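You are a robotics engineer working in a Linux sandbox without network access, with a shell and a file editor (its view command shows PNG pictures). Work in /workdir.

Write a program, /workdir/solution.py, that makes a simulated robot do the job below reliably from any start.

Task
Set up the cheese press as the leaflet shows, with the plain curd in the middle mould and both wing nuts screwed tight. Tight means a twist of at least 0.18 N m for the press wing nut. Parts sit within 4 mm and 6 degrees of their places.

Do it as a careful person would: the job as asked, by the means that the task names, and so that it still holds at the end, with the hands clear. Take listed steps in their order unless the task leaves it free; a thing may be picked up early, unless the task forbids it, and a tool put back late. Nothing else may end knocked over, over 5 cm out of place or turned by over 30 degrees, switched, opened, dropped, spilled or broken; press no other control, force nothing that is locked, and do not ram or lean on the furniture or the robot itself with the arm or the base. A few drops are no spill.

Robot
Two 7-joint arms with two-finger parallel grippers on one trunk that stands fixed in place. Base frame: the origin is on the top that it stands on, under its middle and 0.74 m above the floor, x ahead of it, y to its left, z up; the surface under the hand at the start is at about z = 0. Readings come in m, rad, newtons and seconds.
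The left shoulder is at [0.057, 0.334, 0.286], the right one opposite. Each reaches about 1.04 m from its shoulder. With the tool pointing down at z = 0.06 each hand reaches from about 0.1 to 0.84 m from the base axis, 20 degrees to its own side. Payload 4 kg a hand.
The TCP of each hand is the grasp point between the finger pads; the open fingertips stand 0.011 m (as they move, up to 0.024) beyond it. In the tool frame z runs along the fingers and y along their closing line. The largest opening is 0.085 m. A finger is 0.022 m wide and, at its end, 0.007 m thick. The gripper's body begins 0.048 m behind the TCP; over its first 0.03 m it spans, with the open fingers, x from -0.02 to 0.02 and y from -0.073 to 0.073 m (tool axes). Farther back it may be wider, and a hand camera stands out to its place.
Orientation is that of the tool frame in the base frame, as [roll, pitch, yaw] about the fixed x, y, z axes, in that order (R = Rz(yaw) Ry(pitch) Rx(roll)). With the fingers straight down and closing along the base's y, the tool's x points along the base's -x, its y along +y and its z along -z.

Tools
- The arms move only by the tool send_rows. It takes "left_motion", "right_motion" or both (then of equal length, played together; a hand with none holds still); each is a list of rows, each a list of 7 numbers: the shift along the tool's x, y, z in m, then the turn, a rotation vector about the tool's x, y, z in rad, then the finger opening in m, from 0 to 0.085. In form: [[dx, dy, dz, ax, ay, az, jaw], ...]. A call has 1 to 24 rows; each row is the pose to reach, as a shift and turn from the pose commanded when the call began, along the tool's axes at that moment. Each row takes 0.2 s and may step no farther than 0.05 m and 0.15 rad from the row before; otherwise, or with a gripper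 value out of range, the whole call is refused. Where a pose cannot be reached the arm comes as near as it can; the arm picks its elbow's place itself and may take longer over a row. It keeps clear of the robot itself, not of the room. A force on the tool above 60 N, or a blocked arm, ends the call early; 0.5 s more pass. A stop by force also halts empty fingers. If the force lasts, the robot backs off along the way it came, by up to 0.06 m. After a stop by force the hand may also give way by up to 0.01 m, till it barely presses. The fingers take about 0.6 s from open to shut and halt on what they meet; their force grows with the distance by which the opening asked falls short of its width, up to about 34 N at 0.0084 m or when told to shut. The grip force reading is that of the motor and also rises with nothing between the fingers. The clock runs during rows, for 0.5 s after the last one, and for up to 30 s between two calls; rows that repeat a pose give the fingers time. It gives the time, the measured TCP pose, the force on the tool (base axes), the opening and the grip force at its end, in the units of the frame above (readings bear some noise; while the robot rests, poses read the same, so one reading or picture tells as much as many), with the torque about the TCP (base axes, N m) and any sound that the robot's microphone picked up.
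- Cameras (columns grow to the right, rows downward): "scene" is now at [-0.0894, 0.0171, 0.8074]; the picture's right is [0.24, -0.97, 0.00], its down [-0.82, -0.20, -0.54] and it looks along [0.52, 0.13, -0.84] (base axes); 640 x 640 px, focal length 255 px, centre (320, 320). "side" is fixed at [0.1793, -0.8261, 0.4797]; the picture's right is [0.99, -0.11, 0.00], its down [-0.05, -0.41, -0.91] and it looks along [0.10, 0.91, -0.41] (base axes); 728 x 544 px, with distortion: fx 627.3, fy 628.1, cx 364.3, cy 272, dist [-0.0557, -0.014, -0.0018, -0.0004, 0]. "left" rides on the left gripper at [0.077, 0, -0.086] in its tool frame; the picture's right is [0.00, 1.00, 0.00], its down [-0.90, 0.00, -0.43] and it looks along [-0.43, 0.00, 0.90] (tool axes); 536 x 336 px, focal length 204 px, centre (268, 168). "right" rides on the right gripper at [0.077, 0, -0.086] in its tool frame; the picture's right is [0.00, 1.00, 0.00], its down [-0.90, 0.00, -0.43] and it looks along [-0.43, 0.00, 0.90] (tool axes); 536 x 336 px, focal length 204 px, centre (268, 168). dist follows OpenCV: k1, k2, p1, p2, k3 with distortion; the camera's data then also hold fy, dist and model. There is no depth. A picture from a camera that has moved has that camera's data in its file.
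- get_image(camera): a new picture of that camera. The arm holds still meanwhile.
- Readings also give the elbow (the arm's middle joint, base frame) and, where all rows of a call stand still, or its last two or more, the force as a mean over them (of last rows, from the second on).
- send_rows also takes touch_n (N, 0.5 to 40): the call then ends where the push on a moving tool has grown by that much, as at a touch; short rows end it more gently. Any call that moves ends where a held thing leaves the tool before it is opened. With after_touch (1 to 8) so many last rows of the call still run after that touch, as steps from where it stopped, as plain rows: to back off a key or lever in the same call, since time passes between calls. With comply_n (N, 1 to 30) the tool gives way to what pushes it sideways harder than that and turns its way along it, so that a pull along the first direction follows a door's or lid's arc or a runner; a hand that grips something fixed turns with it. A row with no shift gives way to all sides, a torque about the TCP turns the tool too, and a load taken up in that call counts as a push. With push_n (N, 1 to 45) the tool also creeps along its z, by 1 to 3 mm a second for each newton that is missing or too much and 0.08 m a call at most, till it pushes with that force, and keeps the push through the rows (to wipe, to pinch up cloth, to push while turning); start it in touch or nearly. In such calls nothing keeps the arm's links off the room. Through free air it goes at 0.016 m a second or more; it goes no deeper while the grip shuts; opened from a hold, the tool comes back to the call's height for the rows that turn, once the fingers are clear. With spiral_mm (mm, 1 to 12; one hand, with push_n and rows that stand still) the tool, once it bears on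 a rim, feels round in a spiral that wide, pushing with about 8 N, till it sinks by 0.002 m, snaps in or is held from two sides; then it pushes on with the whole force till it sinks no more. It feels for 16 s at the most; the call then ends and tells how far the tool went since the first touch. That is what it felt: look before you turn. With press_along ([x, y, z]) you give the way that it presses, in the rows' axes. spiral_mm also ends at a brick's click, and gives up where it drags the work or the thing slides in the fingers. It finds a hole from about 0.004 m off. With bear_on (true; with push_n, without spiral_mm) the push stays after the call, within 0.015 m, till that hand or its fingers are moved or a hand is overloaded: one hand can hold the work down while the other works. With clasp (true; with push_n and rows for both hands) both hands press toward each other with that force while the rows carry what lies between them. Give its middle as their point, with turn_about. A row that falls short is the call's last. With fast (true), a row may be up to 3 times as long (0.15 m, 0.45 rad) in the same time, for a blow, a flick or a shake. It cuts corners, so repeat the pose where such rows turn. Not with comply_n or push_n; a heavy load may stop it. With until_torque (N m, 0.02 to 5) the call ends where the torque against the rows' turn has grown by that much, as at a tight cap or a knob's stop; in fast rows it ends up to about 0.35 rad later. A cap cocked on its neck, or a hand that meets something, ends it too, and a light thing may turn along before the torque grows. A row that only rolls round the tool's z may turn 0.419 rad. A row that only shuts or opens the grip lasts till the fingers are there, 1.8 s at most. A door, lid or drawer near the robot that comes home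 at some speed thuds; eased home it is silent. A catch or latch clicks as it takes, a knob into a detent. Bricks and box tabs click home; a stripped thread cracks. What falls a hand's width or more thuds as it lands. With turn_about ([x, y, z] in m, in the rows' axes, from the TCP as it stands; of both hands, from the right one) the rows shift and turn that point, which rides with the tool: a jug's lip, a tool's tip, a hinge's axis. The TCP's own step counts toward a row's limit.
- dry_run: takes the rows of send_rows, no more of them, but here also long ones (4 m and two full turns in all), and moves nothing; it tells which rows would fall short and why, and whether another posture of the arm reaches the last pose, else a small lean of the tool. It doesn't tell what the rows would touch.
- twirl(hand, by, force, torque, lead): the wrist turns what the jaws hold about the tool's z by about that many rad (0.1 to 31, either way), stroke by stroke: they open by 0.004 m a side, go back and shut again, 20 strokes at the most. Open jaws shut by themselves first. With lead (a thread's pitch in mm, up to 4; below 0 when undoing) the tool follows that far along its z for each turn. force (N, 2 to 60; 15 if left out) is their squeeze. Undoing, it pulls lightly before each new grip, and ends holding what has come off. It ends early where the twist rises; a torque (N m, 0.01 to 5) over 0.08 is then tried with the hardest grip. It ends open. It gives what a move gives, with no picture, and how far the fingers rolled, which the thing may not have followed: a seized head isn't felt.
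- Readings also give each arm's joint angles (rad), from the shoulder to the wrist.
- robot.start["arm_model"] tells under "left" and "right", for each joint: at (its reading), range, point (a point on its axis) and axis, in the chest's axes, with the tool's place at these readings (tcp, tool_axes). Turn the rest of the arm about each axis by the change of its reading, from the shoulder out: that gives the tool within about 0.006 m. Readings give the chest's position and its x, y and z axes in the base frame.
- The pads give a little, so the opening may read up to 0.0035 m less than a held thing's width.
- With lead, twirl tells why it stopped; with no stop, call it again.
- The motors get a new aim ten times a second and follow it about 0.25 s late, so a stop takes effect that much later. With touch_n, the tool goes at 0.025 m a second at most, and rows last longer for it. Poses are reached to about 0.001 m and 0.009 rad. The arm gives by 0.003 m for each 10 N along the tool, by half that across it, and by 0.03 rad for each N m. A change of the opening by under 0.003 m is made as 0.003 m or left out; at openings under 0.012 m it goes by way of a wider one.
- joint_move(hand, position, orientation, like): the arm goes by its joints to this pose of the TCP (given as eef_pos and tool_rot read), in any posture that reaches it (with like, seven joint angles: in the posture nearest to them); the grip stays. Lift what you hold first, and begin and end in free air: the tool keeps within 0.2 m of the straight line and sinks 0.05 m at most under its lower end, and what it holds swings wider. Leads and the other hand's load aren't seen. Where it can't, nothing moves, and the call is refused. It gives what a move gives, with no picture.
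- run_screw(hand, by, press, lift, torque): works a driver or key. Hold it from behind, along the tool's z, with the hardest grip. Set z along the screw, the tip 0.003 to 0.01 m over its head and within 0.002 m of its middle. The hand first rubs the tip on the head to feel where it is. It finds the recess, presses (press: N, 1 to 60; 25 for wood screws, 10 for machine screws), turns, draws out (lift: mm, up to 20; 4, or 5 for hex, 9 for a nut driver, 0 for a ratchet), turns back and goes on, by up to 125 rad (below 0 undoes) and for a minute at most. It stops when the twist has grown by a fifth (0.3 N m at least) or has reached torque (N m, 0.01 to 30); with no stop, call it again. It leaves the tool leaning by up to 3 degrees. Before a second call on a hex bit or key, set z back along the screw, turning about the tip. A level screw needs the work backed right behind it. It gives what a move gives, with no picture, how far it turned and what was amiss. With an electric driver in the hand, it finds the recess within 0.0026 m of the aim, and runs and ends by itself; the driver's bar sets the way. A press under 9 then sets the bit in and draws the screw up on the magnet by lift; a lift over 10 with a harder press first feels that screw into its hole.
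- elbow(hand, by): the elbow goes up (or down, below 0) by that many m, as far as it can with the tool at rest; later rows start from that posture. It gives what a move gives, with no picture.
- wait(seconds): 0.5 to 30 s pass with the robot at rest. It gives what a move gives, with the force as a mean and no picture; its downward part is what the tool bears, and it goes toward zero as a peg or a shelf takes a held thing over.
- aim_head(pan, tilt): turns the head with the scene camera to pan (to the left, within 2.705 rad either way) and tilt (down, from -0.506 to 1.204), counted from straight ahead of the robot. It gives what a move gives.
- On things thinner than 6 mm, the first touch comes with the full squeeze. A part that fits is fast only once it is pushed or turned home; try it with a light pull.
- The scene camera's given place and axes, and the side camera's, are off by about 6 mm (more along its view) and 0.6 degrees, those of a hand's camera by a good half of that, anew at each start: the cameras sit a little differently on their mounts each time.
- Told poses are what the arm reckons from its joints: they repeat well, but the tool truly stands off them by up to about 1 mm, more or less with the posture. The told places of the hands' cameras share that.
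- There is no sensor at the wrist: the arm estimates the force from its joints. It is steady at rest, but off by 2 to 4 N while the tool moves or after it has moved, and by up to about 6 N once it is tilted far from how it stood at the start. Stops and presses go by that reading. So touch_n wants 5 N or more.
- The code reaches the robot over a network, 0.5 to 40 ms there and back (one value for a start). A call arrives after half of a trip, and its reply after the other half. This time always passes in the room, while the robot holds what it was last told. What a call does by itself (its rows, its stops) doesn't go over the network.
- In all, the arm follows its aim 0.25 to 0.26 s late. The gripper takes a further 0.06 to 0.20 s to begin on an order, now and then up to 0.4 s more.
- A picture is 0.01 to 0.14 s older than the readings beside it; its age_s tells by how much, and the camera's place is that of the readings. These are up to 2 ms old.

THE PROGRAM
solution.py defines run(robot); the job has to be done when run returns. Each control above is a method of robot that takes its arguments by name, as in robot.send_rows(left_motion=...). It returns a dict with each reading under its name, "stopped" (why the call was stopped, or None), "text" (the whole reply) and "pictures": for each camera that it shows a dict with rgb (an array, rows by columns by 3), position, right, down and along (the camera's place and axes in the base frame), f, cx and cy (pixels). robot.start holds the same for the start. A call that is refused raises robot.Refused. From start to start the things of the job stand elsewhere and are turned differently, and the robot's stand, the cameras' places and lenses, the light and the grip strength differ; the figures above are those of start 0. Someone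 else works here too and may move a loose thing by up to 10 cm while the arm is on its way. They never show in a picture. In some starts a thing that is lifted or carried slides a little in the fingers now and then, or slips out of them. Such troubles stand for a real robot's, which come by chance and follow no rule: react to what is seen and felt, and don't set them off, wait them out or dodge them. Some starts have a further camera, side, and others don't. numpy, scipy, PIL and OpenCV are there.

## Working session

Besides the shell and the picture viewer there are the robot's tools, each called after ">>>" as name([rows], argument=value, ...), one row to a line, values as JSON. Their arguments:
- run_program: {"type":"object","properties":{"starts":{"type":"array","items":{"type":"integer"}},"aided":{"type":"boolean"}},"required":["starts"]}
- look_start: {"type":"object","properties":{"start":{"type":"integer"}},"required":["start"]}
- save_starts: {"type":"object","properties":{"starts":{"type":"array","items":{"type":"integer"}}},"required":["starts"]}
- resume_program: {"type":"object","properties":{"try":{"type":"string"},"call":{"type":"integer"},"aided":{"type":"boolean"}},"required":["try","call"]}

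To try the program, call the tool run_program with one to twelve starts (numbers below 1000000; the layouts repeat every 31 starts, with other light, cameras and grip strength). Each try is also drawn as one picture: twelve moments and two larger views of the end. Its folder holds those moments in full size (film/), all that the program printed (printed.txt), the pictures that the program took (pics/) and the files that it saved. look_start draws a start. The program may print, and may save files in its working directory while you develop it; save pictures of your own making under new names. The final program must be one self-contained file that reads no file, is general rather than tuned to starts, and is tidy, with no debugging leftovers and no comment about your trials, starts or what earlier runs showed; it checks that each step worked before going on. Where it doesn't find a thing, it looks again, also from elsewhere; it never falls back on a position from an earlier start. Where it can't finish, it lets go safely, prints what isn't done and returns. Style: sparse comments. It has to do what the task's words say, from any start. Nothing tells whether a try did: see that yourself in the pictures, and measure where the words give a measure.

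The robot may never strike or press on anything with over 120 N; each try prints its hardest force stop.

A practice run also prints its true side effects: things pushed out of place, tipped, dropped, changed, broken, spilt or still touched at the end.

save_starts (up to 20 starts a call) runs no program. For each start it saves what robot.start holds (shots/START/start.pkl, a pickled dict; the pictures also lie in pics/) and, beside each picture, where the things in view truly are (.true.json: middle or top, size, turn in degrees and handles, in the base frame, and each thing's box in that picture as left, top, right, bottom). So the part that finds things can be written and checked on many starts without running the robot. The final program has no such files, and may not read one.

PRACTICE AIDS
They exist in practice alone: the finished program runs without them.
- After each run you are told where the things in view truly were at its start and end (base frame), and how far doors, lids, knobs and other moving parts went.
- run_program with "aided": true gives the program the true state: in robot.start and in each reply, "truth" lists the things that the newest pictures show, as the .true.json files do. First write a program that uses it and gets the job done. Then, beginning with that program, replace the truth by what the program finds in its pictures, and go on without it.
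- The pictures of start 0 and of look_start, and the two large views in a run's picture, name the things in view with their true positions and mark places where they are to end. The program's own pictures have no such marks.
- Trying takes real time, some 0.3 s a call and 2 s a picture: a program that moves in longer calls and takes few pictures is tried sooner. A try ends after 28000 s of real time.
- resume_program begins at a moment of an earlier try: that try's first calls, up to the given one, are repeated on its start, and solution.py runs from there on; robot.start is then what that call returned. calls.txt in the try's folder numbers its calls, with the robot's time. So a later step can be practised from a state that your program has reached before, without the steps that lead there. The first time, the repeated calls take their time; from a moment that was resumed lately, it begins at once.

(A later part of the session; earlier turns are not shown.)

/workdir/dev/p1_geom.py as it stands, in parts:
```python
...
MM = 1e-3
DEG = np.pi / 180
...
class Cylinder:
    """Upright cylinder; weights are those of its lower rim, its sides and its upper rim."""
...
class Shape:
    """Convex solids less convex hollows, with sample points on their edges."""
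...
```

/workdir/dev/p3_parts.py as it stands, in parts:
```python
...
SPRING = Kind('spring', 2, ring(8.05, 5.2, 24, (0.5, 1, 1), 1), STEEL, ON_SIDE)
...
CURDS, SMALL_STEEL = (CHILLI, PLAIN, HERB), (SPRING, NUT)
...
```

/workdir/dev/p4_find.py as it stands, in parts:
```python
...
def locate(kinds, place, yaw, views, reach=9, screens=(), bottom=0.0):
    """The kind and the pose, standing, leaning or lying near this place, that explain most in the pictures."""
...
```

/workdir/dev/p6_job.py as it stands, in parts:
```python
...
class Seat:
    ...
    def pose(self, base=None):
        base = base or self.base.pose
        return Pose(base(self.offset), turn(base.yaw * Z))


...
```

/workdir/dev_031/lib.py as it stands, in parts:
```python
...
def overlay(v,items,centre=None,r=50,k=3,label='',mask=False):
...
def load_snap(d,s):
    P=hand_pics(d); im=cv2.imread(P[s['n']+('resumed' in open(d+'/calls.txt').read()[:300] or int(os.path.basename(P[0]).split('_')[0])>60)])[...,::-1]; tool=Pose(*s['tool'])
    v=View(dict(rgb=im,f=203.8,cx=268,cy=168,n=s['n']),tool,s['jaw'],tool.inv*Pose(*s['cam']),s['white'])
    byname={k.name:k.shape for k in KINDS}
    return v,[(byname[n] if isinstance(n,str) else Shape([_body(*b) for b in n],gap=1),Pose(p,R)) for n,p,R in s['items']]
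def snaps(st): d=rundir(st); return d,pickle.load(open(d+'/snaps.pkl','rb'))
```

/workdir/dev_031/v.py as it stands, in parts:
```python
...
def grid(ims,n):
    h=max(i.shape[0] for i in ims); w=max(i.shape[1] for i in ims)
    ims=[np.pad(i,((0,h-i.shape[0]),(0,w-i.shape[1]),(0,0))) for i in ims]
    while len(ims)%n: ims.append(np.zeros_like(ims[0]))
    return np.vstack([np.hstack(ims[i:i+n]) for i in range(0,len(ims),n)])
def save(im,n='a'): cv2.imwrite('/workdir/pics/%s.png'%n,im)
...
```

>>> run_program(starts=[1039,1047,1051,1023,1042,1030])

```text
start 1039: the program ran to its end; ended at 552 s after 273 calls; force stops 0; side effects: none; picture: runs/032_start1039/film.png
truly, at the start (base frame, m): cheese press foot middle [0.38, 0.0, 0.088], turned -90.0 degrees; whey pan middle [0.496, 0.373, 0.014], turned -89.0 degrees; draining plate middle [0.405, 0.29, 0.016], turned -90.0 degrees; cheese mould middle [0.493, -0.155, 0.03], turned 81.0 degrees; chilli curd middle [0.415, -0.295, 0.021], turned -90.0 degrees; cheese follower middle [0.335, -0.21, 0.024], turned -90.0 degrees; cheese mould middle [0.495, -0.295, 0.03], turned -90.0 degrees; plain curd middle [0.403, -0.384, 0.021], turned -8.0 degrees; cheese follower middle [0.323, -0.335, 0.024], turned 176.0 degrees; cheese mould middle [0.495, -0.38, 0.03], turned -90.0 degrees; herb curd middle [0.415, -0.21, 0.021], turned -90.0 degrees; cheese follower middle [0.308, -0.409, 0.024], turned -34.0 degrees; wooden press bar middle [0.312, 0.27, 0.025], turned -90.0 degrees; red press bar middle [0.252, 0.27, 0.022], turned -90.0 degrees; press spring middle [0.178, 0.054, 0.012], turned 11.0 degrees; brass press washer middle [0.255, -0.196, 0.017], turned -90.0 degrees
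truly, at the end (base frame, m): cheese press foot middle [0.38, 0.0, 0.088], turned -90.0 degrees; whey pan middle [0.522, 0.373, 0.014], turned -91.0 degrees; draining plate middle [0.429, 0.289, 0.016], turned -90.0 degrees; cheese mould middle [0.493, -0.155, 0.03], turned 81.0 degrees; chilli curd middle [0.415, -0.295, 0.021], turned -90.0 degrees; cheese follower middle [0.335, -0.21, 0.024], turned -90.0 degrees; cheese mould middle [0.495, -0.295, 0.03], turned -90.0 degrees; plain curd middle [0.403, -0.384, 0.021], turned -8.0 degrees; cheese follower middle [0.323, -0.335, 0.024], turned 176.0 degrees; cheese mould middle [0.495, -0.38, 0.03], turned -90.0 degrees; herb curd middle [0.415, -0.21, 0.021], turned -90.0 degrees; cheese follower middle [0.308, -0.409, 0.024], turned -34.0 degrees; wooden press bar middle [0.313, 0.288, 0.025], turned -90.0 degrees; red press bar middle [0.253, 0.288, 0.022], turned -90.0 degrees; press spring middle [0.178, 0.054, 0.012], turned 11.0 degrees; brass press washer middle [0.255, -0.196, 0.017], turned -90.0 degrees
wing nut NOT fetched

start 1047: the program ran to its end; ended at 347 s after 230 calls; force stops 0; side effects: none; picture: runs/032_start1047/film.png
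truly, at the start (base frame, m): cheese press foot middle [0.38, 0.1, 0.088], turned -90.0 degrees; whey pan middle [0.495, 0.375, 0.014], turned -90.0 degrees; draining plate middle [0.405, 0.39, 0.016], turned -90.0 degrees; cheese mould middle [0.491, -0.072, 0.03], turned -97.0 degrees; chilli curd middle [0.371, -0.262, 0.021], turned -158.0 degrees; cheese follower middle [0.497, 0.016, 0.024], turned 8.0 degrees; cheese mould middle [0.486, -0.204, 0.03], turned -162.0 degrees; plain curd middle [0.394, -0.337, 0.019], turned -92.0 degrees; cheese follower middle [0.33, -0.337, 0.022], turned -71.0 degrees; cheese mould middle [0.526, -0.333, 0.027], turned 136.0 degrees; herb curd middle [0.4, -0.105, 0.021], turned -125.0 degrees; cheese follower middle [0.128, -0.145, 0.016], turned 154.0 degrees; wooden press bar middle [0.312, 0.37, 0.025], turned -90.0 degrees; red press bar middle [0.252, 0.37, 0.022], turned -90.0 degrees; press spring middle [0.151, 0.076, 0.012], turned 78.0 degrees; brass press washer middle [0.255, -0.096, 0.017], turned -90.0 degrees
truly, at the end (base frame, m): cheese press foot middle [0.38, 0.1, 0.088], turned -90.0 degrees; whey pan middle [0.514, 0.414, 0.014], turned -90.0 degrees; draining plate middle [0.423, 0.407, 0.016], turned -92.0 degrees; cheese mould middle [0.491, -0.072, 0.03], turned -97.0 degrees; chilli curd middle [0.371, -0.262, 0.021], turned -158.0 degrees; cheese follower middle [0.497, 0.016, 0.024], turned 8.0 degrees; cheese mould middle [0.486, -0.204, 0.03], turned -162.0 degrees; plain curd middle [0.394, -0.337, 0.019], turned -92.0 degrees; cheese follower middle [0.33, -0.337, 0.022], turned -71.0 degrees; cheese mould middle [0.526, -0.333, 0.027], turned 136.0 degrees; herb curd middle [0.4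, -0.105, 0.021], turned -125.0 degrees; cheese follower middle [0.128, -0.145, 0.016], turned 154.0 degrees; wooden press bar middle [0.313, 0.388, 0.025], turned -90.0 degrees; red press bar middle [0.252, 0.37, 0.022], turned -90.0 degrees; press spring middle [0.151, 0.076, 0.012], turned 78.0 degrees; brass press washer middle [0.255, -0.096, 0.017], turned -90.0 degrees
wing nut NOT fetched

start 1051: the program ran to its end; ended at 523 s after 257 calls; force stops 0; side effects: none; picture: runs/032_start1051/film.png
truly, at the start (base frame, m): cheese press foot middle [0.38, -0.05, 0.088], turned -90.0 degrees; whey pan middle [0.495, 0.225, 0.014], turned -90.0 degrees; draining plate middle [0.405, 0.24, 0.016], turned -90.0 degrees; cheese mould middle [0.5, -0.243, 0.03], turned -90.0 degrees; chilli curd middle [0.387, -0.354, 0.021], turned 120.0 degrees; cheese follower middle [0.351, -0.271, 0.024], turned 0.0 degrees; cheese mould middle [0.495, -0.345, 0.03], turned -90.0 degrees; plain curd middle [0.401, -0.484, 0.02], turned 94.0 degrees; cheese follower middle [0.172, -0.343, 0.016], turned 27.0 degrees; cheese mould middle [0.495, -0.43, 0.03], turned -90.0 degrees; herb curd middle [0.415, -0.26, 0.021], turned -90.0 degrees; cheese follower middle [0.335, -0.43, 0.024], turned -90.0 degrees; wooden press bar middle [0.312, 0.22, 0.025], turned -90.0 degrees; red press bar middle [0.252, 0.22, 0.022], turned -90.0 degrees; press spring middle [0.204, -0.029, 0.008], turned 89.0 degrees; brass press washer middle [0.255, -0.246, 0.017], turned -90.0 degrees
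truly, at the end (base frame, m): cheese press foot middle [0.38, -0.05, 0.088], turned -90.0 degrees; whey pan middle [0.511, 0.267, 0.014], turned -89.0 degrees; draining plate middle [0.423, 0.256, 0.016], turned -93.0 degrees; cheese mould middle [0.5, -0.243, 0.03], turned -90.0 degrees; chilli curd middle [0.387, -0.354, 0.021], turned 120.0 degrees; cheese follower middle [0.351, -0.271, 0.024], turned 0.0 degrees; cheese mould middle [0.495, -0.345, 0.03], turned -90.0 degrees; plain curd middle [0.401, -0.484, 0.019], turned 94.0 degrees; cheese follower middle [0.172, -0.343, 0.016], turned 27.0 degrees; cheese mould middle [0.495, -0.43, 0.03], turned -90.0 degrees; herb curd middle [0.415, -0.26, 0.021], turned -90.0 degrees; cheese follower middle [0.335, -0.43, 0.024], turned -90.0 degrees; wooden press bar middle [0.314, 0.238, 0.025], turned -90.0 degrees; red press bar middle [0.253, 0.238, 0.022], turned -90.0 degrees; press spring middle [0.181, -0.005, 0.008], turned -90.0 degrees; brass press washer middle [0.255, -0.246, 0.017], turned -90.0 degrees
spring NOT fetched

start 1023: the program ran to its end; ended at 302 s after 261 calls; force stops 0; side effects: none; picture: runs/032_start1023/film.png
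truly, at the start (base frame, m): cheese press foot middle [0.38, 0.1, 0.088], turned -90.0 degrees; whey pan middle [0.495, 0.375, 0.014], turned -90.0 degrees; draining plate middle [0.365, 0.468, 0.016], turned 106.0 degrees; cheese mould middle [0.434, -0.1, 0.03], turned 43.0 degrees; chilli curd middle [0.415, -0.195, 0.021], turned -90.0 degrees; cheese follower middle [0.335, -0.11, 0.024], turned -90.0 degrees; cheese mould middle [0.495, -0.195, 0.03], turned -90.0 degrees; plain curd middle [0.407, -0.338, 0.018], turned -106.0 degrees; cheese follower middle [0.18, -0.035, 0.016], turned -32.0 degrees; cheese mould middle [0.488, -0.29, 0.03], turned -17.0 degrees; herb curd middle [0.498, 0.06, 0.021], turned -129.0 degrees; cheese follower middle [0.318, -0.272, 0.024], turned 141.0 degrees; wooden press bar middle [0.181, 0.334, 0.007], turned 80.0 degrees; red press bar middle [0.252, 0.37, 0.022], turned -90.0 degrees; press spring middle [0.209, 0.032, 0.012], turned 117.0 degrees; brass press washer middle [0.255, -0.096, 0.017], turned -90.0 degrees
truly, at the end (base frame, m): cheese press foot middle [0.38, 0.1, 0.088], turned -90.0 degrees; whey pan middle [0.495, 0.375, 0.014], turned -90.0 degrees; draining plate middle [0.365, 0.468, 0.016], turned 106.0 degrees; cheese mould middle [0.434, -0.1, 0.03], turned 43.0 degrees; chilli curd middle [0.415, -0.195, 0.021], turned -90.0 degrees; cheese follower middle [0.335, -0.11, 0.024], turned -90.0 degrees; cheese mould middle [0.495, -0.195, 0.03], turned -90.0 degrees; plain curd middle [0.407, -0.338, 0.018], turned -106.0 degrees; cheese follower middle [0.18, -0.035, 0.016], turned -32.0 degrees; cheese mould middle [0.488, -0.29, 0.03], turned -17.0 degrees; herb curd middle [0.498,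 0.06, 0.021], turned -129.0 degrees; cheese follower middle [0.318, -0.272, 0.024], turned 141.0 degrees; wooden press bar middle [0.165, 0.353, 0.007], turned 80.0 degrees; red press bar middle [0.252, 0.37, 0.022], turned -90.0 degrees; press spring middle [0.209, 0.032, 0.012], turned 117.0 degrees; brass press washer middle [0.255, -0.096, 0.017], turned -90.0 degrees
wooden bar NOT fetched

start 1042: the program ran to its end; ended at 271 s after 186 calls; force stops 0; side effects: none; picture: runs/032_start1042/film.png
truly, at the start (base frame, m): cheese press foot middle [0.33, 0.0, 0.088], turned -90.0 degrees; whey pan middle [0.445, 0.275, 0.014], turned -90.0 degrees; draining plate middle [0.355, 0.29, 0.016], turned -90.0 degrees; cheese mould middle [0.439, -0.171, 0.03], turned -134.0 degrees; chilli curd middle [0.365, -0.295, 0.021], turned -90.0 degrees; cheese follower middle [0.36, -0.223, 0.024], turned 68.0 degrees; cheese mould middle [0.445, -0.295, 0.03], turned -90.0 degrees; plain curd middle [0.295, -0.416, 0.021], turned 124.0 degrees; cheese follower middle [0.085, -0.238, 0.016], turned 32.0 degrees; cheese mould middle [0.469, -0.4, 0.03], turned 40.0 degrees; herb curd middle [0.439, -0.038, 0.021], turned -78.0 degrees; cheese follower middle [0.097, -0.156, 0.016], turned 134.0 degrees; wooden press bar middle [0.141, 0.301, 0.007], turned -89.0 degrees; red press bar middle [0.202, 0.27, 0.022], turned -90.0 degrees; press spring middle [0.199, -0.073, 0.02], turned 130.0 degrees; brass press washer middle [0.205, -0.196, 0.017], turned -90.0 degrees
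truly, at the end (base frame, m): cheese press foot middle [0.33, 0.0, 0.088], turned -90.0 degrees; whey pan middle [0.462, 0.314, 0.014], turned -90.0 degrees; draining plate middle [0.372, 0.307, 0.016], turned -92.0 degrees; cheese mould middle [0.439, -0.171, 0.03], turned -134.0 degrees; chilli curd middle [0.365, -0.295, 0.021], turned -90.0 degrees; cheese follower middle [0.36, -0.223, 0.024], turned 68.0 degrees; cheese mould middle [0.445, -0.295, 0.03], turned -90.0 degrees; plain curd middle [0.295, -0.416, 0.021], turned 124.0 degrees; cheese follower middle [0.085, -0.238, 0.016], turned 32.0 degrees; cheese mould middle [0.469, -0.4, 0.03], turned 40.0 degrees; herb curd middle [0.439, -0.038, 0.021], turned -78.0 degrees; cheese follower middle [0.097, -0.156, 0.016], turned 134.0 degrees; wooden press bar middle [0.141, 0.301, 0.007], turned -89.0 degrees; red press bar middle [0.202, 0.27, 0.022], turned -90.0 degrees; press spring middle [0.199, -0.073, 0.02], turned 130.0 degrees; brass press washer middle [0.205, -0.196, 0.017], turned -90.0 degrees
wooden bar NOT fetched

start 1030: the program ran to its end; ended at 237 s after 337 calls; force stops 0; side effects: none; picture: runs/032_start1030/film.png
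truly, at the start (base frame, m): cheese press foot middle [0.38, 0.0, 0.088], turned -90.0 degrees; whey pan middle [0.494, 0.343, 0.014], turned 91.0 degrees; draining plate middle [0.405, 0.29, 0.016], turned -90.0 degrees; cheese mould middle [0.485, -0.154, 0.03], turned 112.0 degrees; chilli curd middle [0.423, -0.279, 0.021], turned 7.0 degrees; cheese follower middle [0.335, -0.21, 0.024], turned -90.0 degrees; cheese mould middle [0.511, -0.263, 0.03], turned -142.0 degrees; plain curd middle [0.311, -0.439, 0.018], turned -120.0 degrees; cheese follower middle [0.341, -0.338, 0.024], turned 175.0 degrees; cheese mould middle [0.532, -0.347, 0.03], turned 1.0 degrees; herb curd middle [0.415, -0.21, 0.021], turned -90.0 degrees; cheese follower middle [0.128, -0.138, 0.016], turned 10.0 degrees; wooden press bar middle [0.197, 0.25, 0.007], turned -87.0 degrees; red press bar middle [0.252, 0.27, 0.022], turned -90.0 degrees; press spring middle [0.202, 0.009, 0.012], turned 72.0 degrees; brass press washer middle [0.255, -0.196, 0.017], turned -90.0 degrees
truly, at the end (base frame, m): cheese press foot middle [0.38, 0.0, 0.088], turned -90.0 degrees; whey pan middle [0.494, 0.343, 0.014], turned 91.0 degrees; draining plate middle [0.405, 0.29, 0.016], turned -90.0 degrees; cheese mould middle [0.485, -0.154, 0.03], turned 112.0 degrees; chilli curd middle [0.423, -0.279, 0.021], turned 7.0 degrees; cheese follower middle [0.335, -0.21, 0.024], turned -90.0 degrees; cheese mould middle [0.511, -0.263, 0.03], turned -142.0 degrees; plain curd middle [0.311, -0.439, 0.018], turned -120.0 degrees; cheese follower middle [0.341, -0.338, 0.024], turned 175.0 degrees; cheese mould middle [0.532, -0.347, 0.03], turned 1.0 degrees; herb curd middle [0.415, -0.21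, 0.021], turned -90.0 degrees; cheese follower middle [0.128, -0.138, 0.016], turned 10.0 degrees; wooden press bar middle [0.18, 0.257, 0.007], turned -92.0 degrees; red press bar middle [0.252, 0.27, 0.022], turned -90.0 degrees; press spring middle [0.202, 0.009, 0.012], turned 72.0 degrees; brass press washer middle [0.255, -0.196, 0.017], turned -90.0 degrees
wooden bar NOT fetched
wing nut NOT fetched
```

```bash
cd /workdir && ./lg 1039 "== fetch" 45 330 | grep -v steady; echo; ./lg 1023 "== fetch" 22 330
```

```text
  42 == fetch wing nut
  42   shift cost inf None
  54   seen wing nut 0.50 moved [-0.22 -0.42 -1.77] z 9.4 tilt 97.4
  54   there 0.25 support 0.50
  54   TROUBLE the wing nut is no longer there
  87 stock [('wooden ', 312, 270, 25, 0, 0.95), ('red bar', 252, 270, 22, 0, 0.89), ('whey pa', 496, 373, 13, 0, 0.8), ('drainin', 405, 290, 16, 0, 0.77), ('chilli ', 415, -295, 21, 0, 0.88), ('mould', 495, -295, 29, 0, 0.88), ('mould', 493, -155, 30, 0, 0.88), ('plain c', 403, -384, 21, 0, 0.87), ('mould', 495, -380, 29, 0, 0.8
  87   shift cost inf None
  98   seen wing nut 0.53 moved [-1.32  0.61  0.27] z 7.3 tilt 85.0
  98   there 0.49 support 0.48
 105    stop stopped in row 1 (left hand): the arm was blocked (hand on something outside); the commanded pose is now the measured one [-1.1  0.9  1.2] [ 0.02  0.   -0.13]
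 105   TROUBLE stopped in row 1 (left hand): the arm was blocked (hand on something outside); the commanded pose is now the measured one
 106   shift cost inf None
 116   seen wing nut 0.56 moved [ 0.9  -0.62  0.2 ] z 8.7 tilt 92.3
 116   there 0.59 support 0.58
 120    short [  3.6   1.8 -14.5] [ 0.12 -0.34  0.17] [ 0.16 -0.12  0.04] [ 1.22  0.75 -0.18  1.81  0.24  0.59  0.01]
 120   TROUBLE the left hand fell short
 121   shift cost inf None
 129   seen wing nut 0.46 moved [-6.35 -3.75  0.71] z 15.2 tilt 134.3
 129   there 0.55 support 0.56
 133    short [  4.6   0.9 -18.3] [-0.   -0.32  0.17] [ 0.15 -0.12  0.04] [ 1.11  0.79 -0.38  1.8   0.46  0.64  0.59]
 133   TROUBLE the left hand fell short
 134   shift cost inf None
 146   seen wing nut 0.44 moved [-0.5  -0.95 -3.11] z 11.9 tilt 132.4
 146   there 0.42 support 0.45
 153    short [  5.6   6.6 -18.8] [ 0.61 -0.53 -0.57] [ 0.15 -0.12  0.04] [-1.31 -0.83 -2.    2.53 -1.38  0.76  1.23]
 153   TROUBLE the right hand fell short
 154    stop stopped in row 1 (right hand): the arm was blocked (forearm on the robot's body); the commanded pose is now the measured one [ 0.  -2.6 -0.5] [ 0.29 -0.01  0.  ]
 155   shift cost inf None
 168   seen wing nut 0.49 moved [ -4.76 -14.31   1.19] z 13.4 tilt 135.1
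 168   there 0.43 support 0.50
 175    short [ -0.88  -1.98 -15.6 ] [0.16 0.14 0.23] [ 0.17 -0.12  0.04] [-1.81 -0.55 -2.7   2.53 -1.16  0.24  3.08]
 175   TROUBLE the right hand fell short
 176   shift cost inf None
 186   seen wing nut 0.60 moved [-14.39 -10.94   3.37] z 1.6 tilt 0.0
 186   there 0.60 support 0.62
 186   NOT FETCHED
 186 == drag whey pan
 195   seen whey pan 0.68 moved [ 0.78  0.16 -1.8 ] z 6.0 tilt 1.2
 195   there 0.63 support 0.79
 199   dragged [25.  0.  0.] [26.4  0.4 -0.1] [-0.9  0.7  9.3] from z 11.8
 206   seen whey pan 0.71 moved [-0.09 -0.58 -0.25] z 7.2 tilt 0.7
 206   there 0.63 support 0.80
 206 == drag draining plate
 214   seen draining plate 0.72 moved [-0.26  0.2  -1.14] z 6.5 tilt 0.7

  41 == fetch wooden bar
  42   dry right hand would fall short: row 3, 4, 5 (row 3: the arm would meet the other arm; short by 0.035 m and 0.175 rad; another posture of the arm reaches the last pose)
  45   dry left hand would fall short: row 4, 5, 6, 7, 10, 11, 12, 13, 14, 15 (row 4: the arm would meet the robot's body; short by 0.023 m and 0.716 rad; another posture of the arm reaches the last pose)
  46   dry right hand would fall short: row 5, 6, 7 (row 5: the arm would meet the other arm; short by 0.044 m and 0.035 rad; another posture of the arm reaches the last pose)
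  47   dry right hand would fall short: row 5, 6, 7 (row 5: the arm would meet the other arm; short by 0.062 m and 0.017 rad; another posture of the arm reaches the last pose)
  47   plan right cost 38.5 lean 15 [0.18 0.35 0.03] [ 1.04  1.18  0.73 -0.26]
  47   shift cost inf None
  54   seen wooden bar 0.91 moved [0.39 0.29 0.31] z -0.0 tilt 0.2
  54   there 0.83 support 0.92
  58   dragged [-17.68  17.68   0.  ] [-16.4  18.   -0.4] [ 0.3 -2.1  7.3] from z 14.0
  60    short [-159.35  871.86 -256.98] [   0.17   -0.05 -124.26] [ 0.32 -0.52  0.33] [ 1.46  1.15  0.13  0.67 -0.12  1.33 -1.89]
  60   TROUBLE the right hand fell short
  64      steady [0.1 0.1 0.1 0. ]
  66    short [-159.09  871.79 -221.24] [   0.16   -0.06 -124.27] [ 0.32 -0.52  0.33] [ 1.45  1.12  0.13  0.62 -0.12  1.41 -1.9 ]
  66   TROUBLE the right hand fell short
  70      steady [0.  0.1 0.  0. ]
  71    short [  0.   0. -40.] [0. 0. 0.] [0.16 0.35 0.15] [ 1.45  1.12  0.13  0.62 -0.12  1.41 -1.9 ]
  75      steady [0. 0. 0. 0.]
  76    short [  0.   0. -40.] [0. 0. 0.] [0.16 0.35 0.15] [ 1.45  1.12  0.13  0.62 -0.12  1.41 -1.9 ]
  80      steady [0.  0.1 0.  0. ]
  81    short [  0.   0. -40.] [0. 0. 0.] [0.16 0.35 0.15] [ 1.45  1.12  0.13  0.62 -0.12  1.41 -1.9 ]
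  82    short [-159.09  871.77 -221.27] [   0.16   -0.06 -124.27] [ 0.32 -0.52  0.33] [ 1.45  1.12  0.13  0.62 -0.12  1.41 -1.9 ]
```

```bash
cd /workdir && sed -n '96,108p' runs/032_start1039/calls.txt | tr '\n' ';'; echo; ./lg 1047 "== fetch" 40 200 | grep -v "steady\|stock"; ./lg 1051 "== fetch" 26 200 | grep -v "steady\|stock"; grep -h dragged runs/032*/log.txt | cut -c1-120
```

```text
96 214.9 s send_rows;97 215.9 s wait;98 215.9 s get_image;99 219.6 s send_rows;100 228.6 s joint_move;101 229.3 s send_rows;102 234.8 s send_rows;103 239.2 s send_rows;104 240.3 s send_rows;105 241.0 s send_rows;106 241.7 s send_rows;107 244.2 s send_rows;108 253.2 s joint_move;
  41 == fetch wing nut
  41   shift cost inf None
  42   dry right hand would fall short: row 5, 6 (row 5: the arm would meet the robot's body; short by 0.003 m and 0.716 rad; another posture of the arm reaches the last pose)
  43   dry right hand would fall short: row 5, 6 (row 5: the arm would meet the robot's body; short by 0.002 m and 0.454 rad; another posture of the arm reaches the last pose)
  44   dry right hand would fall short: row 6, 7 (row 6: the arm would meet the robot's body; short by 0.001 m and 0.192 rad; another posture of the arm reaches the last pose)
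  51   seen wing nut 0.55 moved [-0.39  0.19  0.71] z 9.4 tilt 92.2
  51   there 0.52 support 0.52
  55    short [  1.82  -0.82 -14.8 ] [-0.27 -0.11 -0.06] [0.18 0.18 0.04] [ 1.42  0.84  0.13  1.57 -0.14  0.74 -1.75]
  55   TROUBLE the right hand fell short
  56   shift cost inf None
  57   dry right hand would fall short: row 5, 6 (row 5: the arm would meet the robot's body; short by 0.003 m and 1.257 rad; another posture of the arm reaches the last pose)
  66   seen wing nut 0.48 moved [-5.02  2.95 -1.64] z 13.1 tilt 129.6
  66   there 0.58 support 0.57
  70   dragged [-23.1    9.57   0.  ] [-24.2  10.5  -4.7] [-2.3 -0.2  5. ] from z 18.4
  71   shift cost inf None
  78   seen wing nut 0.52 moved [ 8.73 -5.22  4.58] z 3.8 tilt 21.4
  78   there 0.51 support 0.51
  78   plan left cost inf lean 21 [0.18 0.16 0.03] [0.75 2.84 0.8  1.15]
  78   shift cost inf None
  78   TROUBLE the wing nut is out of reach
 109   shift cost inf None
 116   seen wing nut 0.33 moved [0.55 1.05 2.37] z 14.4 tilt 128.9
 116   there 0.28 support 0.51
 120   dragged [-17.68  17.68   0.  ] [-17.5  19.6  -4.7] [-1.   1.4  6.1] from z 18.6
 121   shift cost inf None
 128   seen wing nut 0.28 moved [ 13.19 -16.23  -1.2 ] z 7.6 tilt 89.3
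 128   there 0.29 support 0.49
 132   dragged [-17.68  17.68   0.  ] [-17.6  18.2  -4. ] [ 0.3 -1.4  3.8] from z 14.7
 133   shift cost inf None
 140   seen wing nut 0.57 moved [ 2.26 -7.98  0.67] z -0.5 tilt 0.0
 140   there 0.50 support 0.54
 140   NOT FETCHED
 140 == drag whey pan
 149   seen whey pan 0.78 moved [ 0.3  -0.32 -0.01] z 6.7 tilt 1.5
 149   there 0.66 support 0.79
 153   dragged [17.22 41.57  0.  ] [18.6 39.4 -0.1] [-2.3 -4.1  9.7] from z 11.9
 160   seen whey pan 0.72 moved [ 0.15 -0.67 -0.64] z 6.6 tilt 1.4
 160   there 0.63 support 0.77
  42 == fetch spring
  42   shift cost inf None
  50   seen spring 0.31 moved [-0.66  0.29  3.79] z -0.5 tilt 0.0
  50   there 0.30 support 0.33
  52   plan left cost 2.4 lean 0 [ 0.2  -0.03  0.03] [ 0.68  2.05  0.55 -1.5 ]
  58   seen spring 0.47 moved [-1.21  0.62 -4.11] z 7.2 tilt 87.0
  58   there 0.47 support 0.57
  58   TROUBLE the spring lies otherwise than it seemed
  63   shift cost inf None
  75   seen spring 0.37 moved [ 0.72 -0.1  -0.38] z 7.2 tilt 88.7
  75   there 0.35 support 0.39
  82    stop stopped in row 5 (right hand): the arm was blocked (arm near the robot's body); the commanded pose is now the measured one [ 1.  -0.9  1.1] [-0.08  0.15  0.08]
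  82   TROUBLE stopped in row 5 (right hand): the arm was blocked (arm near the robot's body); the commanded pose is now the measured one
  83   shift cost inf None
  96   seen spring 0.36 moved [-8.64 -1.1  -2.  ] z 5.0 tilt 87.8
  96   there 0.35 support 0.40
 100   dragged [-17.68  17.68   0.  ] [-14.3  15.9  -0.4] [ 5.8 -4.8 10.8] from z 15.5
 101   shift cost inf None
 112   seen spring 0.30 moved [ 0.82 -3.06  3.72] z -2.8 tilt 0.0
 112   there 0.25 support 0.29
 116   plan left cost 2.4 lean 0 [ 0.18 -0.02  0.03] [ 0.66  2.12  0.51 -1.5 ]
 125   seen spring 0.31 moved [-0.89 -2.73 -1.6 ] z -1.6 tilt 0.1
 125   there 0.23 support 0.26
 130   there 0.20 support 0.23
 130   TROUBLE the spring is no longer there
  58   dragged [-17.68  17.68   0.  ] [-16.4  18.   -0.4] [ 0.3 -2.1  7.3] from z 14.0
  55   dragged [-23.1    9.57   0.  ] [-17.    7.6  -0.2] [ 4.2 -2.   7.5] from z 13.4
 199   dragged [25.  0.  0.] [26.4  0.4 -0.1] [-0.9  0.7  9.3] from z 11.8
 218   dragged [25.  0.  0.] [24.2 -0.3 -0.4] [-3.  -1.3  8.3] from z 23.9
 244   dragged [ 0. 25.  0.] [ 1.1 23.6  0.1] [-2.  -7.5  9.3] from z 31.7
 265   dragged [ 0. 25.  0.] [ 0.9 24.2  0. ] [-0.3 -6.7  8.7] from z 25.8
  95   dragged [17.22 41.57  0.  ] [16.8 40.  -0.1] [-1.5 -0.9  7. ] from z 11.3
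 114   dragged [17.68 17.68  0.  ] [17.2 17.2 -0.4] [-0.8 -1.8  8.7] from z 23.8
  70   dragged [-23.1    9.57   0.  ] [-24.2  10.5  -4.7] [-2.3 -0.2  5. ] from z 18.4
 120   dragged [-17.68  17.68   0.  ] [-17.5  19.6  -4.7] [-1.   1.4  6.1] from z 18.6
 132   dragged [-17.68  17.68   0.  ] [-17.6  18.2  -4. ] [ 0.3 -1.4  3.8] from z 14.7
 153   dragged [17.22 41.57  0.  ] [18.6 39.4 -0.1] [-2.3 -4.1  9.7] from z 11.9
 175   dragged [17.68 17.68  0.  ] [19.1 17.6 -0.2] [-1.1 -0.9  7.5] from z 23.8
 193   dragged [ 0. 25.  0.] [ 0.8 23.2 -0.1] [-1.1 -5.   6.9] from z 31.8
 100   dragged [-17.68  17.68   0.  ] [-14.3  15.9  -0.4] [ 5.8 -4.8 10.8] from z 15.5
 178   dragged [ 0. 25.  0.] [-0.1 25.5 -0.4] [-1.7  3.3  7.9] from z 15.6
 192   dragged [17.22 41.57  0.  ] [17.5 38.8 -0.1] [-1.2 -2.8  7.5] from z 11.9
 212   dragged [17.68 17.68  0.  ] [18.3 16.5 -0.1] [-4.1 -0.5  9.3] from z 23.9
 231   dragged [ 0. 25.  0.] [ 1.5 23.6 -0.1] [ 0.9 -6.5  8.1] from z 31.6
 250   dragged [ 0. 25.  0.] [ 0.6 23.1  0. ] [ 1.9 -7.6  9.3] from z 25.5
```

```bash
cd /workdir && cat > /tmp/t2.py <<'E'
from dev.lib import *
ims=[]
for run,calls in (('032_start1051',(50,58,75,96,112,125)),('031_start1051',(640,659,688,751,762,786))):
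    d,S=snaps(run)
    for c in calls:
        ss=[s for s in S if s['call']==c and s['name'].startswith('see')]
        for s in ss:
            v,items=load_snap(d,s); sh,p=items[-1]
            ims.append(overlay(v,items,p(sh.middle),30,4,'%d'%c))
save(grid(ims,6))
E
./py /tmp/t2.py
```

```text
(no output)
```

View /workdir/pics/a.png

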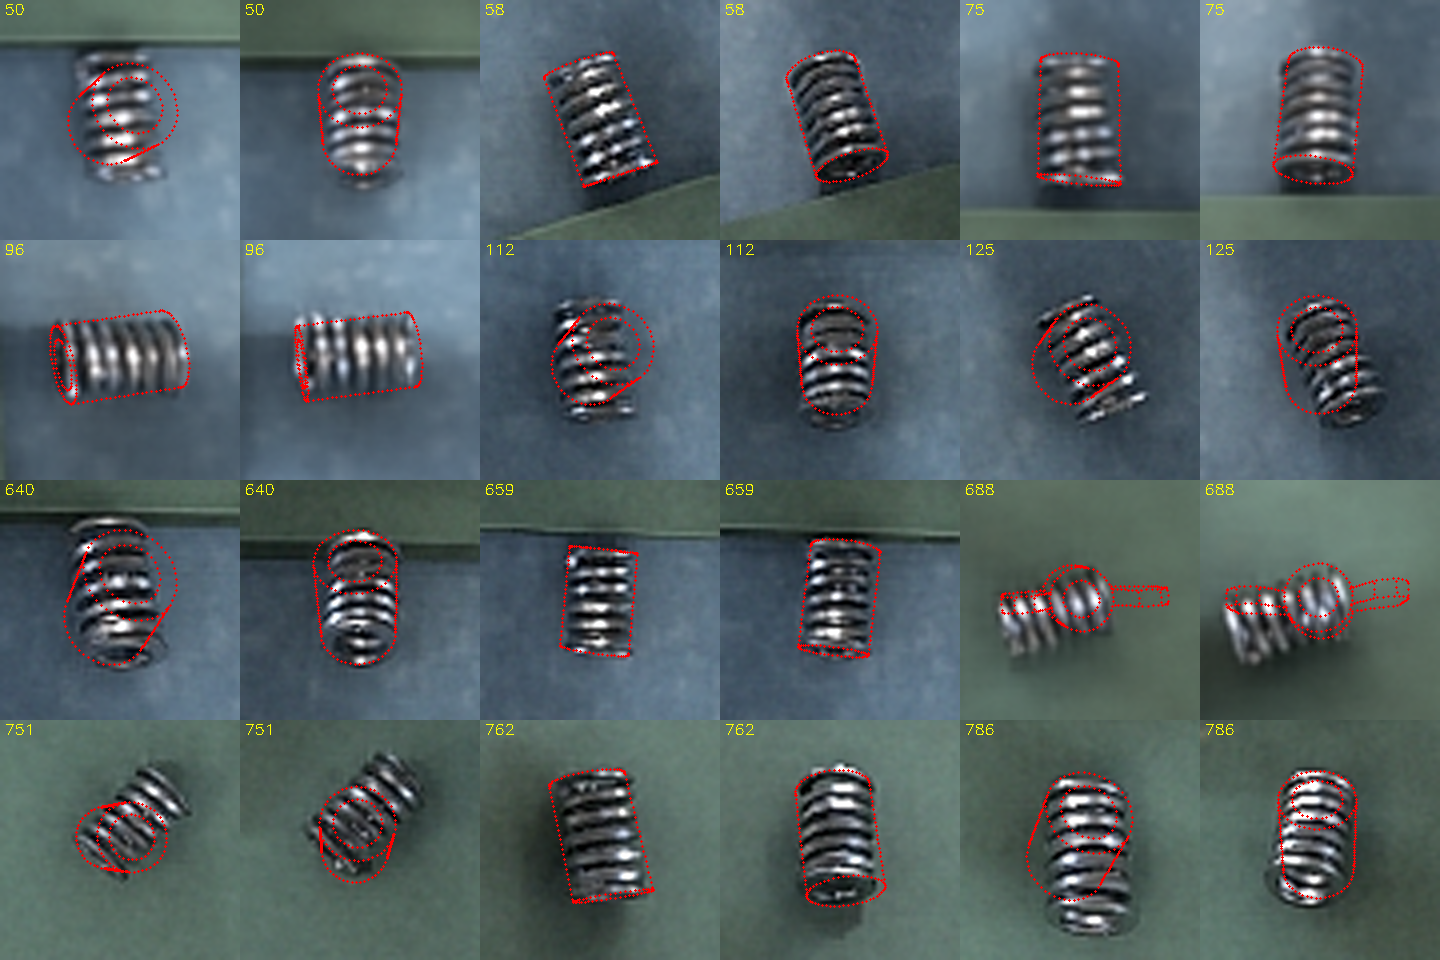

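```bash
cd /workdir && sed -n 81,115p dev/p1_geom.py && cat > /tmp/t3.py <<'E'
from dev.lib import *
import dev.lib as L
plain=SPRING.shape
def ribbed(w): return Shape(plain.solids+[Cylinder(8.05,z,z+4,weights=(w,0,w)) for z in (2,10,18)],plain.hollows,1)
cases=[('032_start1051',c,'lie') for c in (50,58,75,96,112,125)]+[('031_start1051',c,'lie') for c in (640,659,688,751,762,786)]
for run in ('031_start1023','031_start1035','031_start1047','031_start1032','031_start1038'):
    d,S=snaps(run)
    for nm in ('see spring','see wing nut'):
        cases+=[(run,c,nm[4:9]) for c in sorted({s['call'] for s in S if s['name']==nm})[:2]]
for run,c,what in cases:
    d,S=snaps(run); ss=[load_snap(d,s) for s in S if s['call']==c and s['name'].startswith('see')]
    V=[s[0] for s in ss]; sh,p=ss[0][1][-1]; mid=p(sh.middle); out=[]
    for w in (0,0.4,0.8):
        SPRING.shape=ribbed(w) if w else plain
        t=locate(SMALL_STEEL,mid,0,V,10)
        out.append('%s %.2f t%3.0f %s'%(t.kind.name[:4],t.score,t.pose.tilt/DEG,((t.middle-mid)/MM).round(1)))
    print(run[-4:],c,what,' | '.join(out))
E
./py /tmp/t3.py
```

```text
# ---------------------------------------------------------------- shapes (given in mm)

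def segment(a, b, gap):
    n = max(2, int(np.linalg.norm(b - a) / gap))
    return a + (b - a) * ((np.arange(n) + 0.5) / n)[:, None], np.tile(unit(b - a), (n, 1))


class Cylinder:
    """Upright cylinder; weights are those of its lower rim, its sides and its upper rim."""

    def __init__(self, r, z0, z1, x=0, y=0, weights=(1, 1, 1)):
        self.r, self.z0, self.z1, self.axis = r * MM, z0 * MM, z1 * MM, np.array([x, y, 0]) * MM
        self.weights = weights
        self.spokes = self.ring(24)
        self.normals = np.vstack([self.spokes, -Z, Z])
        self.offsets = np.r_[self.spokes @ self.axis + self.r * np.cos(np.pi / 24), -self.z0, self.z1]
        self.corners = np.vstack([self.axis + self.r * self.ring(12) + z * Z for z in (self.z0, self.z1)])

    @staticmethod
    def ring(n):
        a = np.arange(n) * 2 * np.pi / n
        return np.stack([np.cos(a), np.sin(a), 0 * a], 1)

    def edges(self, gap):
        ring = self.ring(max(20, int(2 * np.pi * self.r / gap)))
        return [(self.axis + self.r * ring + z * Z, np.cross(Z, ring), w)
                for z, w in ((self.z0, self.weights[0]), (self.z1, self.weights[2])) if w]

    def outline(self, eye, gap):
        d = (eye - self.axis)[:2]
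        if not self.weights[1] or np.linalg.norm(d) < 1.5 * self.r:
            return []
        angles = np.arctan2(d[1], d[0]) + np.array([1, -1]) * np.arccos(self.r / np.linalg.norm(d))
1051 50 lie spri 0.31 t 19 [-4.  -1.3  3.2] | spri 0.37 t 94 [ 1.5 -1.1 -6. ] | spri 0.38 t 90 [ 0.3 -0.7 -4.5]
1051 58 lie spri 0.45 t 93 [ 0.  -0.4 -0.1] | spri 0.47 t 92 [-0.2  0.2 -0.8] | spri 0.48 t 93 [-0.2  0.2 -0.6]
1051 75 lie spri 0.45 t 94 [ 0.4 -0.4  0.7] | spri 0.44 t 94 [ 0.4 -0.4  0.8] | spri 0.44 t 94 [ 0.4 -0.4  0.9]
1051 96 lie spri 0.35 t 87 [0.4 1.1 0.8] | spri 0.38 t 90 [1.1 0.9 2.4] | spri 0.35 t 88 [-0.1  0.2  0.5]
1051 112 lie spri 0.29 t  0 [-2.1  0.6  0.1] | spri 0.28 t  0 [-2.   0.5 -0.1] | spri 0.35 t 90 [-0.6 -0.1 -4.8]
1051 125 lie spri 0.31 t  0 [-0.1  0.5 -1.5] | spri 0.36 t 91 [ 0.4  4.7 -4.6] | spri 0.39 t 91 [ 0.5  4.6 -4.3]
1051 640 lie wing 0.25 t 18 [-2.4 -0.4 -1.3] | spri 0.37 t 91 [ 3.1 -1.3 -4.9] | spri 0.39 t 90 [ 3.2 -1.3 -4.9]
1051 659 lie spri 0.29 t 17 [-2.4  2.1  7.4] | spri 0.29 t 15 [-2.6  1.2  7.4] | spri 0.39 t 90 [-0.6 -0.1  1.2]
1051 688 lie spri 0.31 t  0 [ 0.7 -1.8 -5.5] | spri 0.30 t  0 [ 1.  -2.1 -2.7] | spri 0.30 t  0 [ 0.9 -2.4  3.2]
1051 751 lie spri 0.27 t 19 [3.  3.5 1.7] | spri 0.29 t 17 [5.2 4.8 2.9] | spri 0.29 t  0 [9.7 9.5 1. ]
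1051 762 lie spri 0.37 t 92 [ 0.4 -0.5  0.1] | spri 0.37 t 93 [ 0.3 -0.4 -0.7] | spri 0.37 t 92 [ 0.6 -0.3 -0.2]
1051 786 lie spri 0.35 t  0 [-1.  -0.4  1. ] | spri 0.39 t 89 [-5.2 -4.   5.6] | spri 0.33 t  0 [-9.3 -8.6 10.6]
1023 770 sprin spri 0.70 t  0 [ 0.1 -0.2 -1.1] | spri 0.68 t  0 [ 0.  -0.1 -0.5] | spri 0.67 t  0 [ 0.  -0.1 -0.5]
1023 809 sprin spri 0.65 t  0 [-0.2 -0.4 -2. ] | spri 0.62 t  0 [-0.4 -0.5 -3. ] | spri 0.61 t  0 [-0.5 -0.5 -2.5]
1023 1004 wing  wing 0.39 t 12 [ 0.7 -0.1  1.2] | wing 0.39 t 12 [ 0.7 -0.1  1.2] | spri 0.33 t 21 [-1.6  1.2  6.8]
1023 1055 wing  wing 0.46 t  0 [-0.1  0.  -0.6] | wing 0.46 t  0 [-0.1  0.  -0.6] | spri 0.39 t 22 [0.6 0.7 3.3]
1035 579 sprin spri 0.16 t  0 [-0.2  3.6 -1.1] | spri 0.21 t 17 [0.3 0.6 0.8] | spri 0.22 t 17 [0.3 0.8 1.3]
1035 590 sprin spri 0.45 t  0 [-0.1  0.2  0.7] | spri 0.45 t  0 [-0.1  0.1  0.5] | spri 0.45 t  0 [-0.2 -0.   0.9]
1035 811 wing  wing 0.51 t  0 [-0.5  0.1 -0.9] | wing 0.51 t  0 [-0.5  0.1 -0.9] | spri 0.50 t 16 [-0.5  1.5 -2.9]
1035 857 wing  wing 0.51 t  0 [-0.1  0.2 -0.9] | wing 0.51 t  0 [-0.1  0.2 -0.9] | spri 0.42 t 16 [-0.4 -1.3  5.7]
1047 620 sprin spri 0.69 t  0 [ 0.1 -0.1 -0.8] | spri 0.69 t  0 [ 0.  -0.1 -0.7] | spri 0.69 t  0 [ 0.1 -0.2  0.2]
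1047 660 sprin spri 0.57 t  0 [-0.  -0.3 -1.1] | spri 0.52 t  0 [0.1 0.  0.3] | spri 0.49 t  0 [0.1 0.1 0.6]
1047 897 wing  wing 0.51 t  0 [-0.2  0.  -0.1] | wing 0.51 t  0 [-0.2  0.  -0.1] | spri 0.45 t 17 [-0.4  0.7 -2.5]
1047 936 wing  wing 0.38 t 88 [ 0.   0.1 -0.1] | wing 0.38 t 88 [ 0.   0.1 -0.1] | wing 0.38 t 88 [ 0.   0.1 -0.1]
1032 586 sprin spri 0.64 t  0 [ 0.1 -0.1 -1.8] | spri 0.60 t  0 [ 0.  -0.1 -1.5] | spri 0.58 t  0 [ 0.  -0.1 -1.3]
1032 597 sprin spri 0.55 t  0 [ 0.7 -0.7 -1.5] | spri 0.53 t  0 [ 0.7 -0.6 -0.1] | spri 0.53 t 17 [ 1.2 -1.1  5. ]
1032 794 wing  wing 0.56 t  0 [ 0.1 -0.   0.4] | wing 0.56 t  0 [ 0.1 -0.   0.4] | spri 0.54 t 17 [-0.7  1.3 -2.8]
1032 832 wing  wing 0.55 t  0 [-0.1  0.1 -0.4] | wing 0.55 t  0 [-0.1  0.1 -0.4] | spri 0.45 t 23 [-0.9 -0.3  2.6]
1038 550 sprin spri 0.70 t  0 [ 0.2 -0.2 -1.9] | spri 0.66 t  0 [ 0.1 -0.4 -0.4] | spri 0.66 t  0 [ 0.1 -0.5  0.2]
1038 590 sprin spri 0.55 t  0 [0.  0.3 1.1] | spri 0.56 t  0 [-0.1 -1.2  0. ] | spri 0.55 t  0 [-0.4 -1.3  3.1]
1038 757 wing  wing 0.51 t  0 [-0.1 -0.1  1.1] | wing 0.51 t  0 [-0.1 -0.1  1.1] | wing 0.51 t  0 [-0.1 -0.1  1.1]
1038 774 wing  wing 0.40 t 11 [ 1.3 -0.1 -2.6] | spri 0.48 t 20 [ 3.   1.2 -4.7] | spri 0.47 t 21 [ 1.8  0.5 -1. ]
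```

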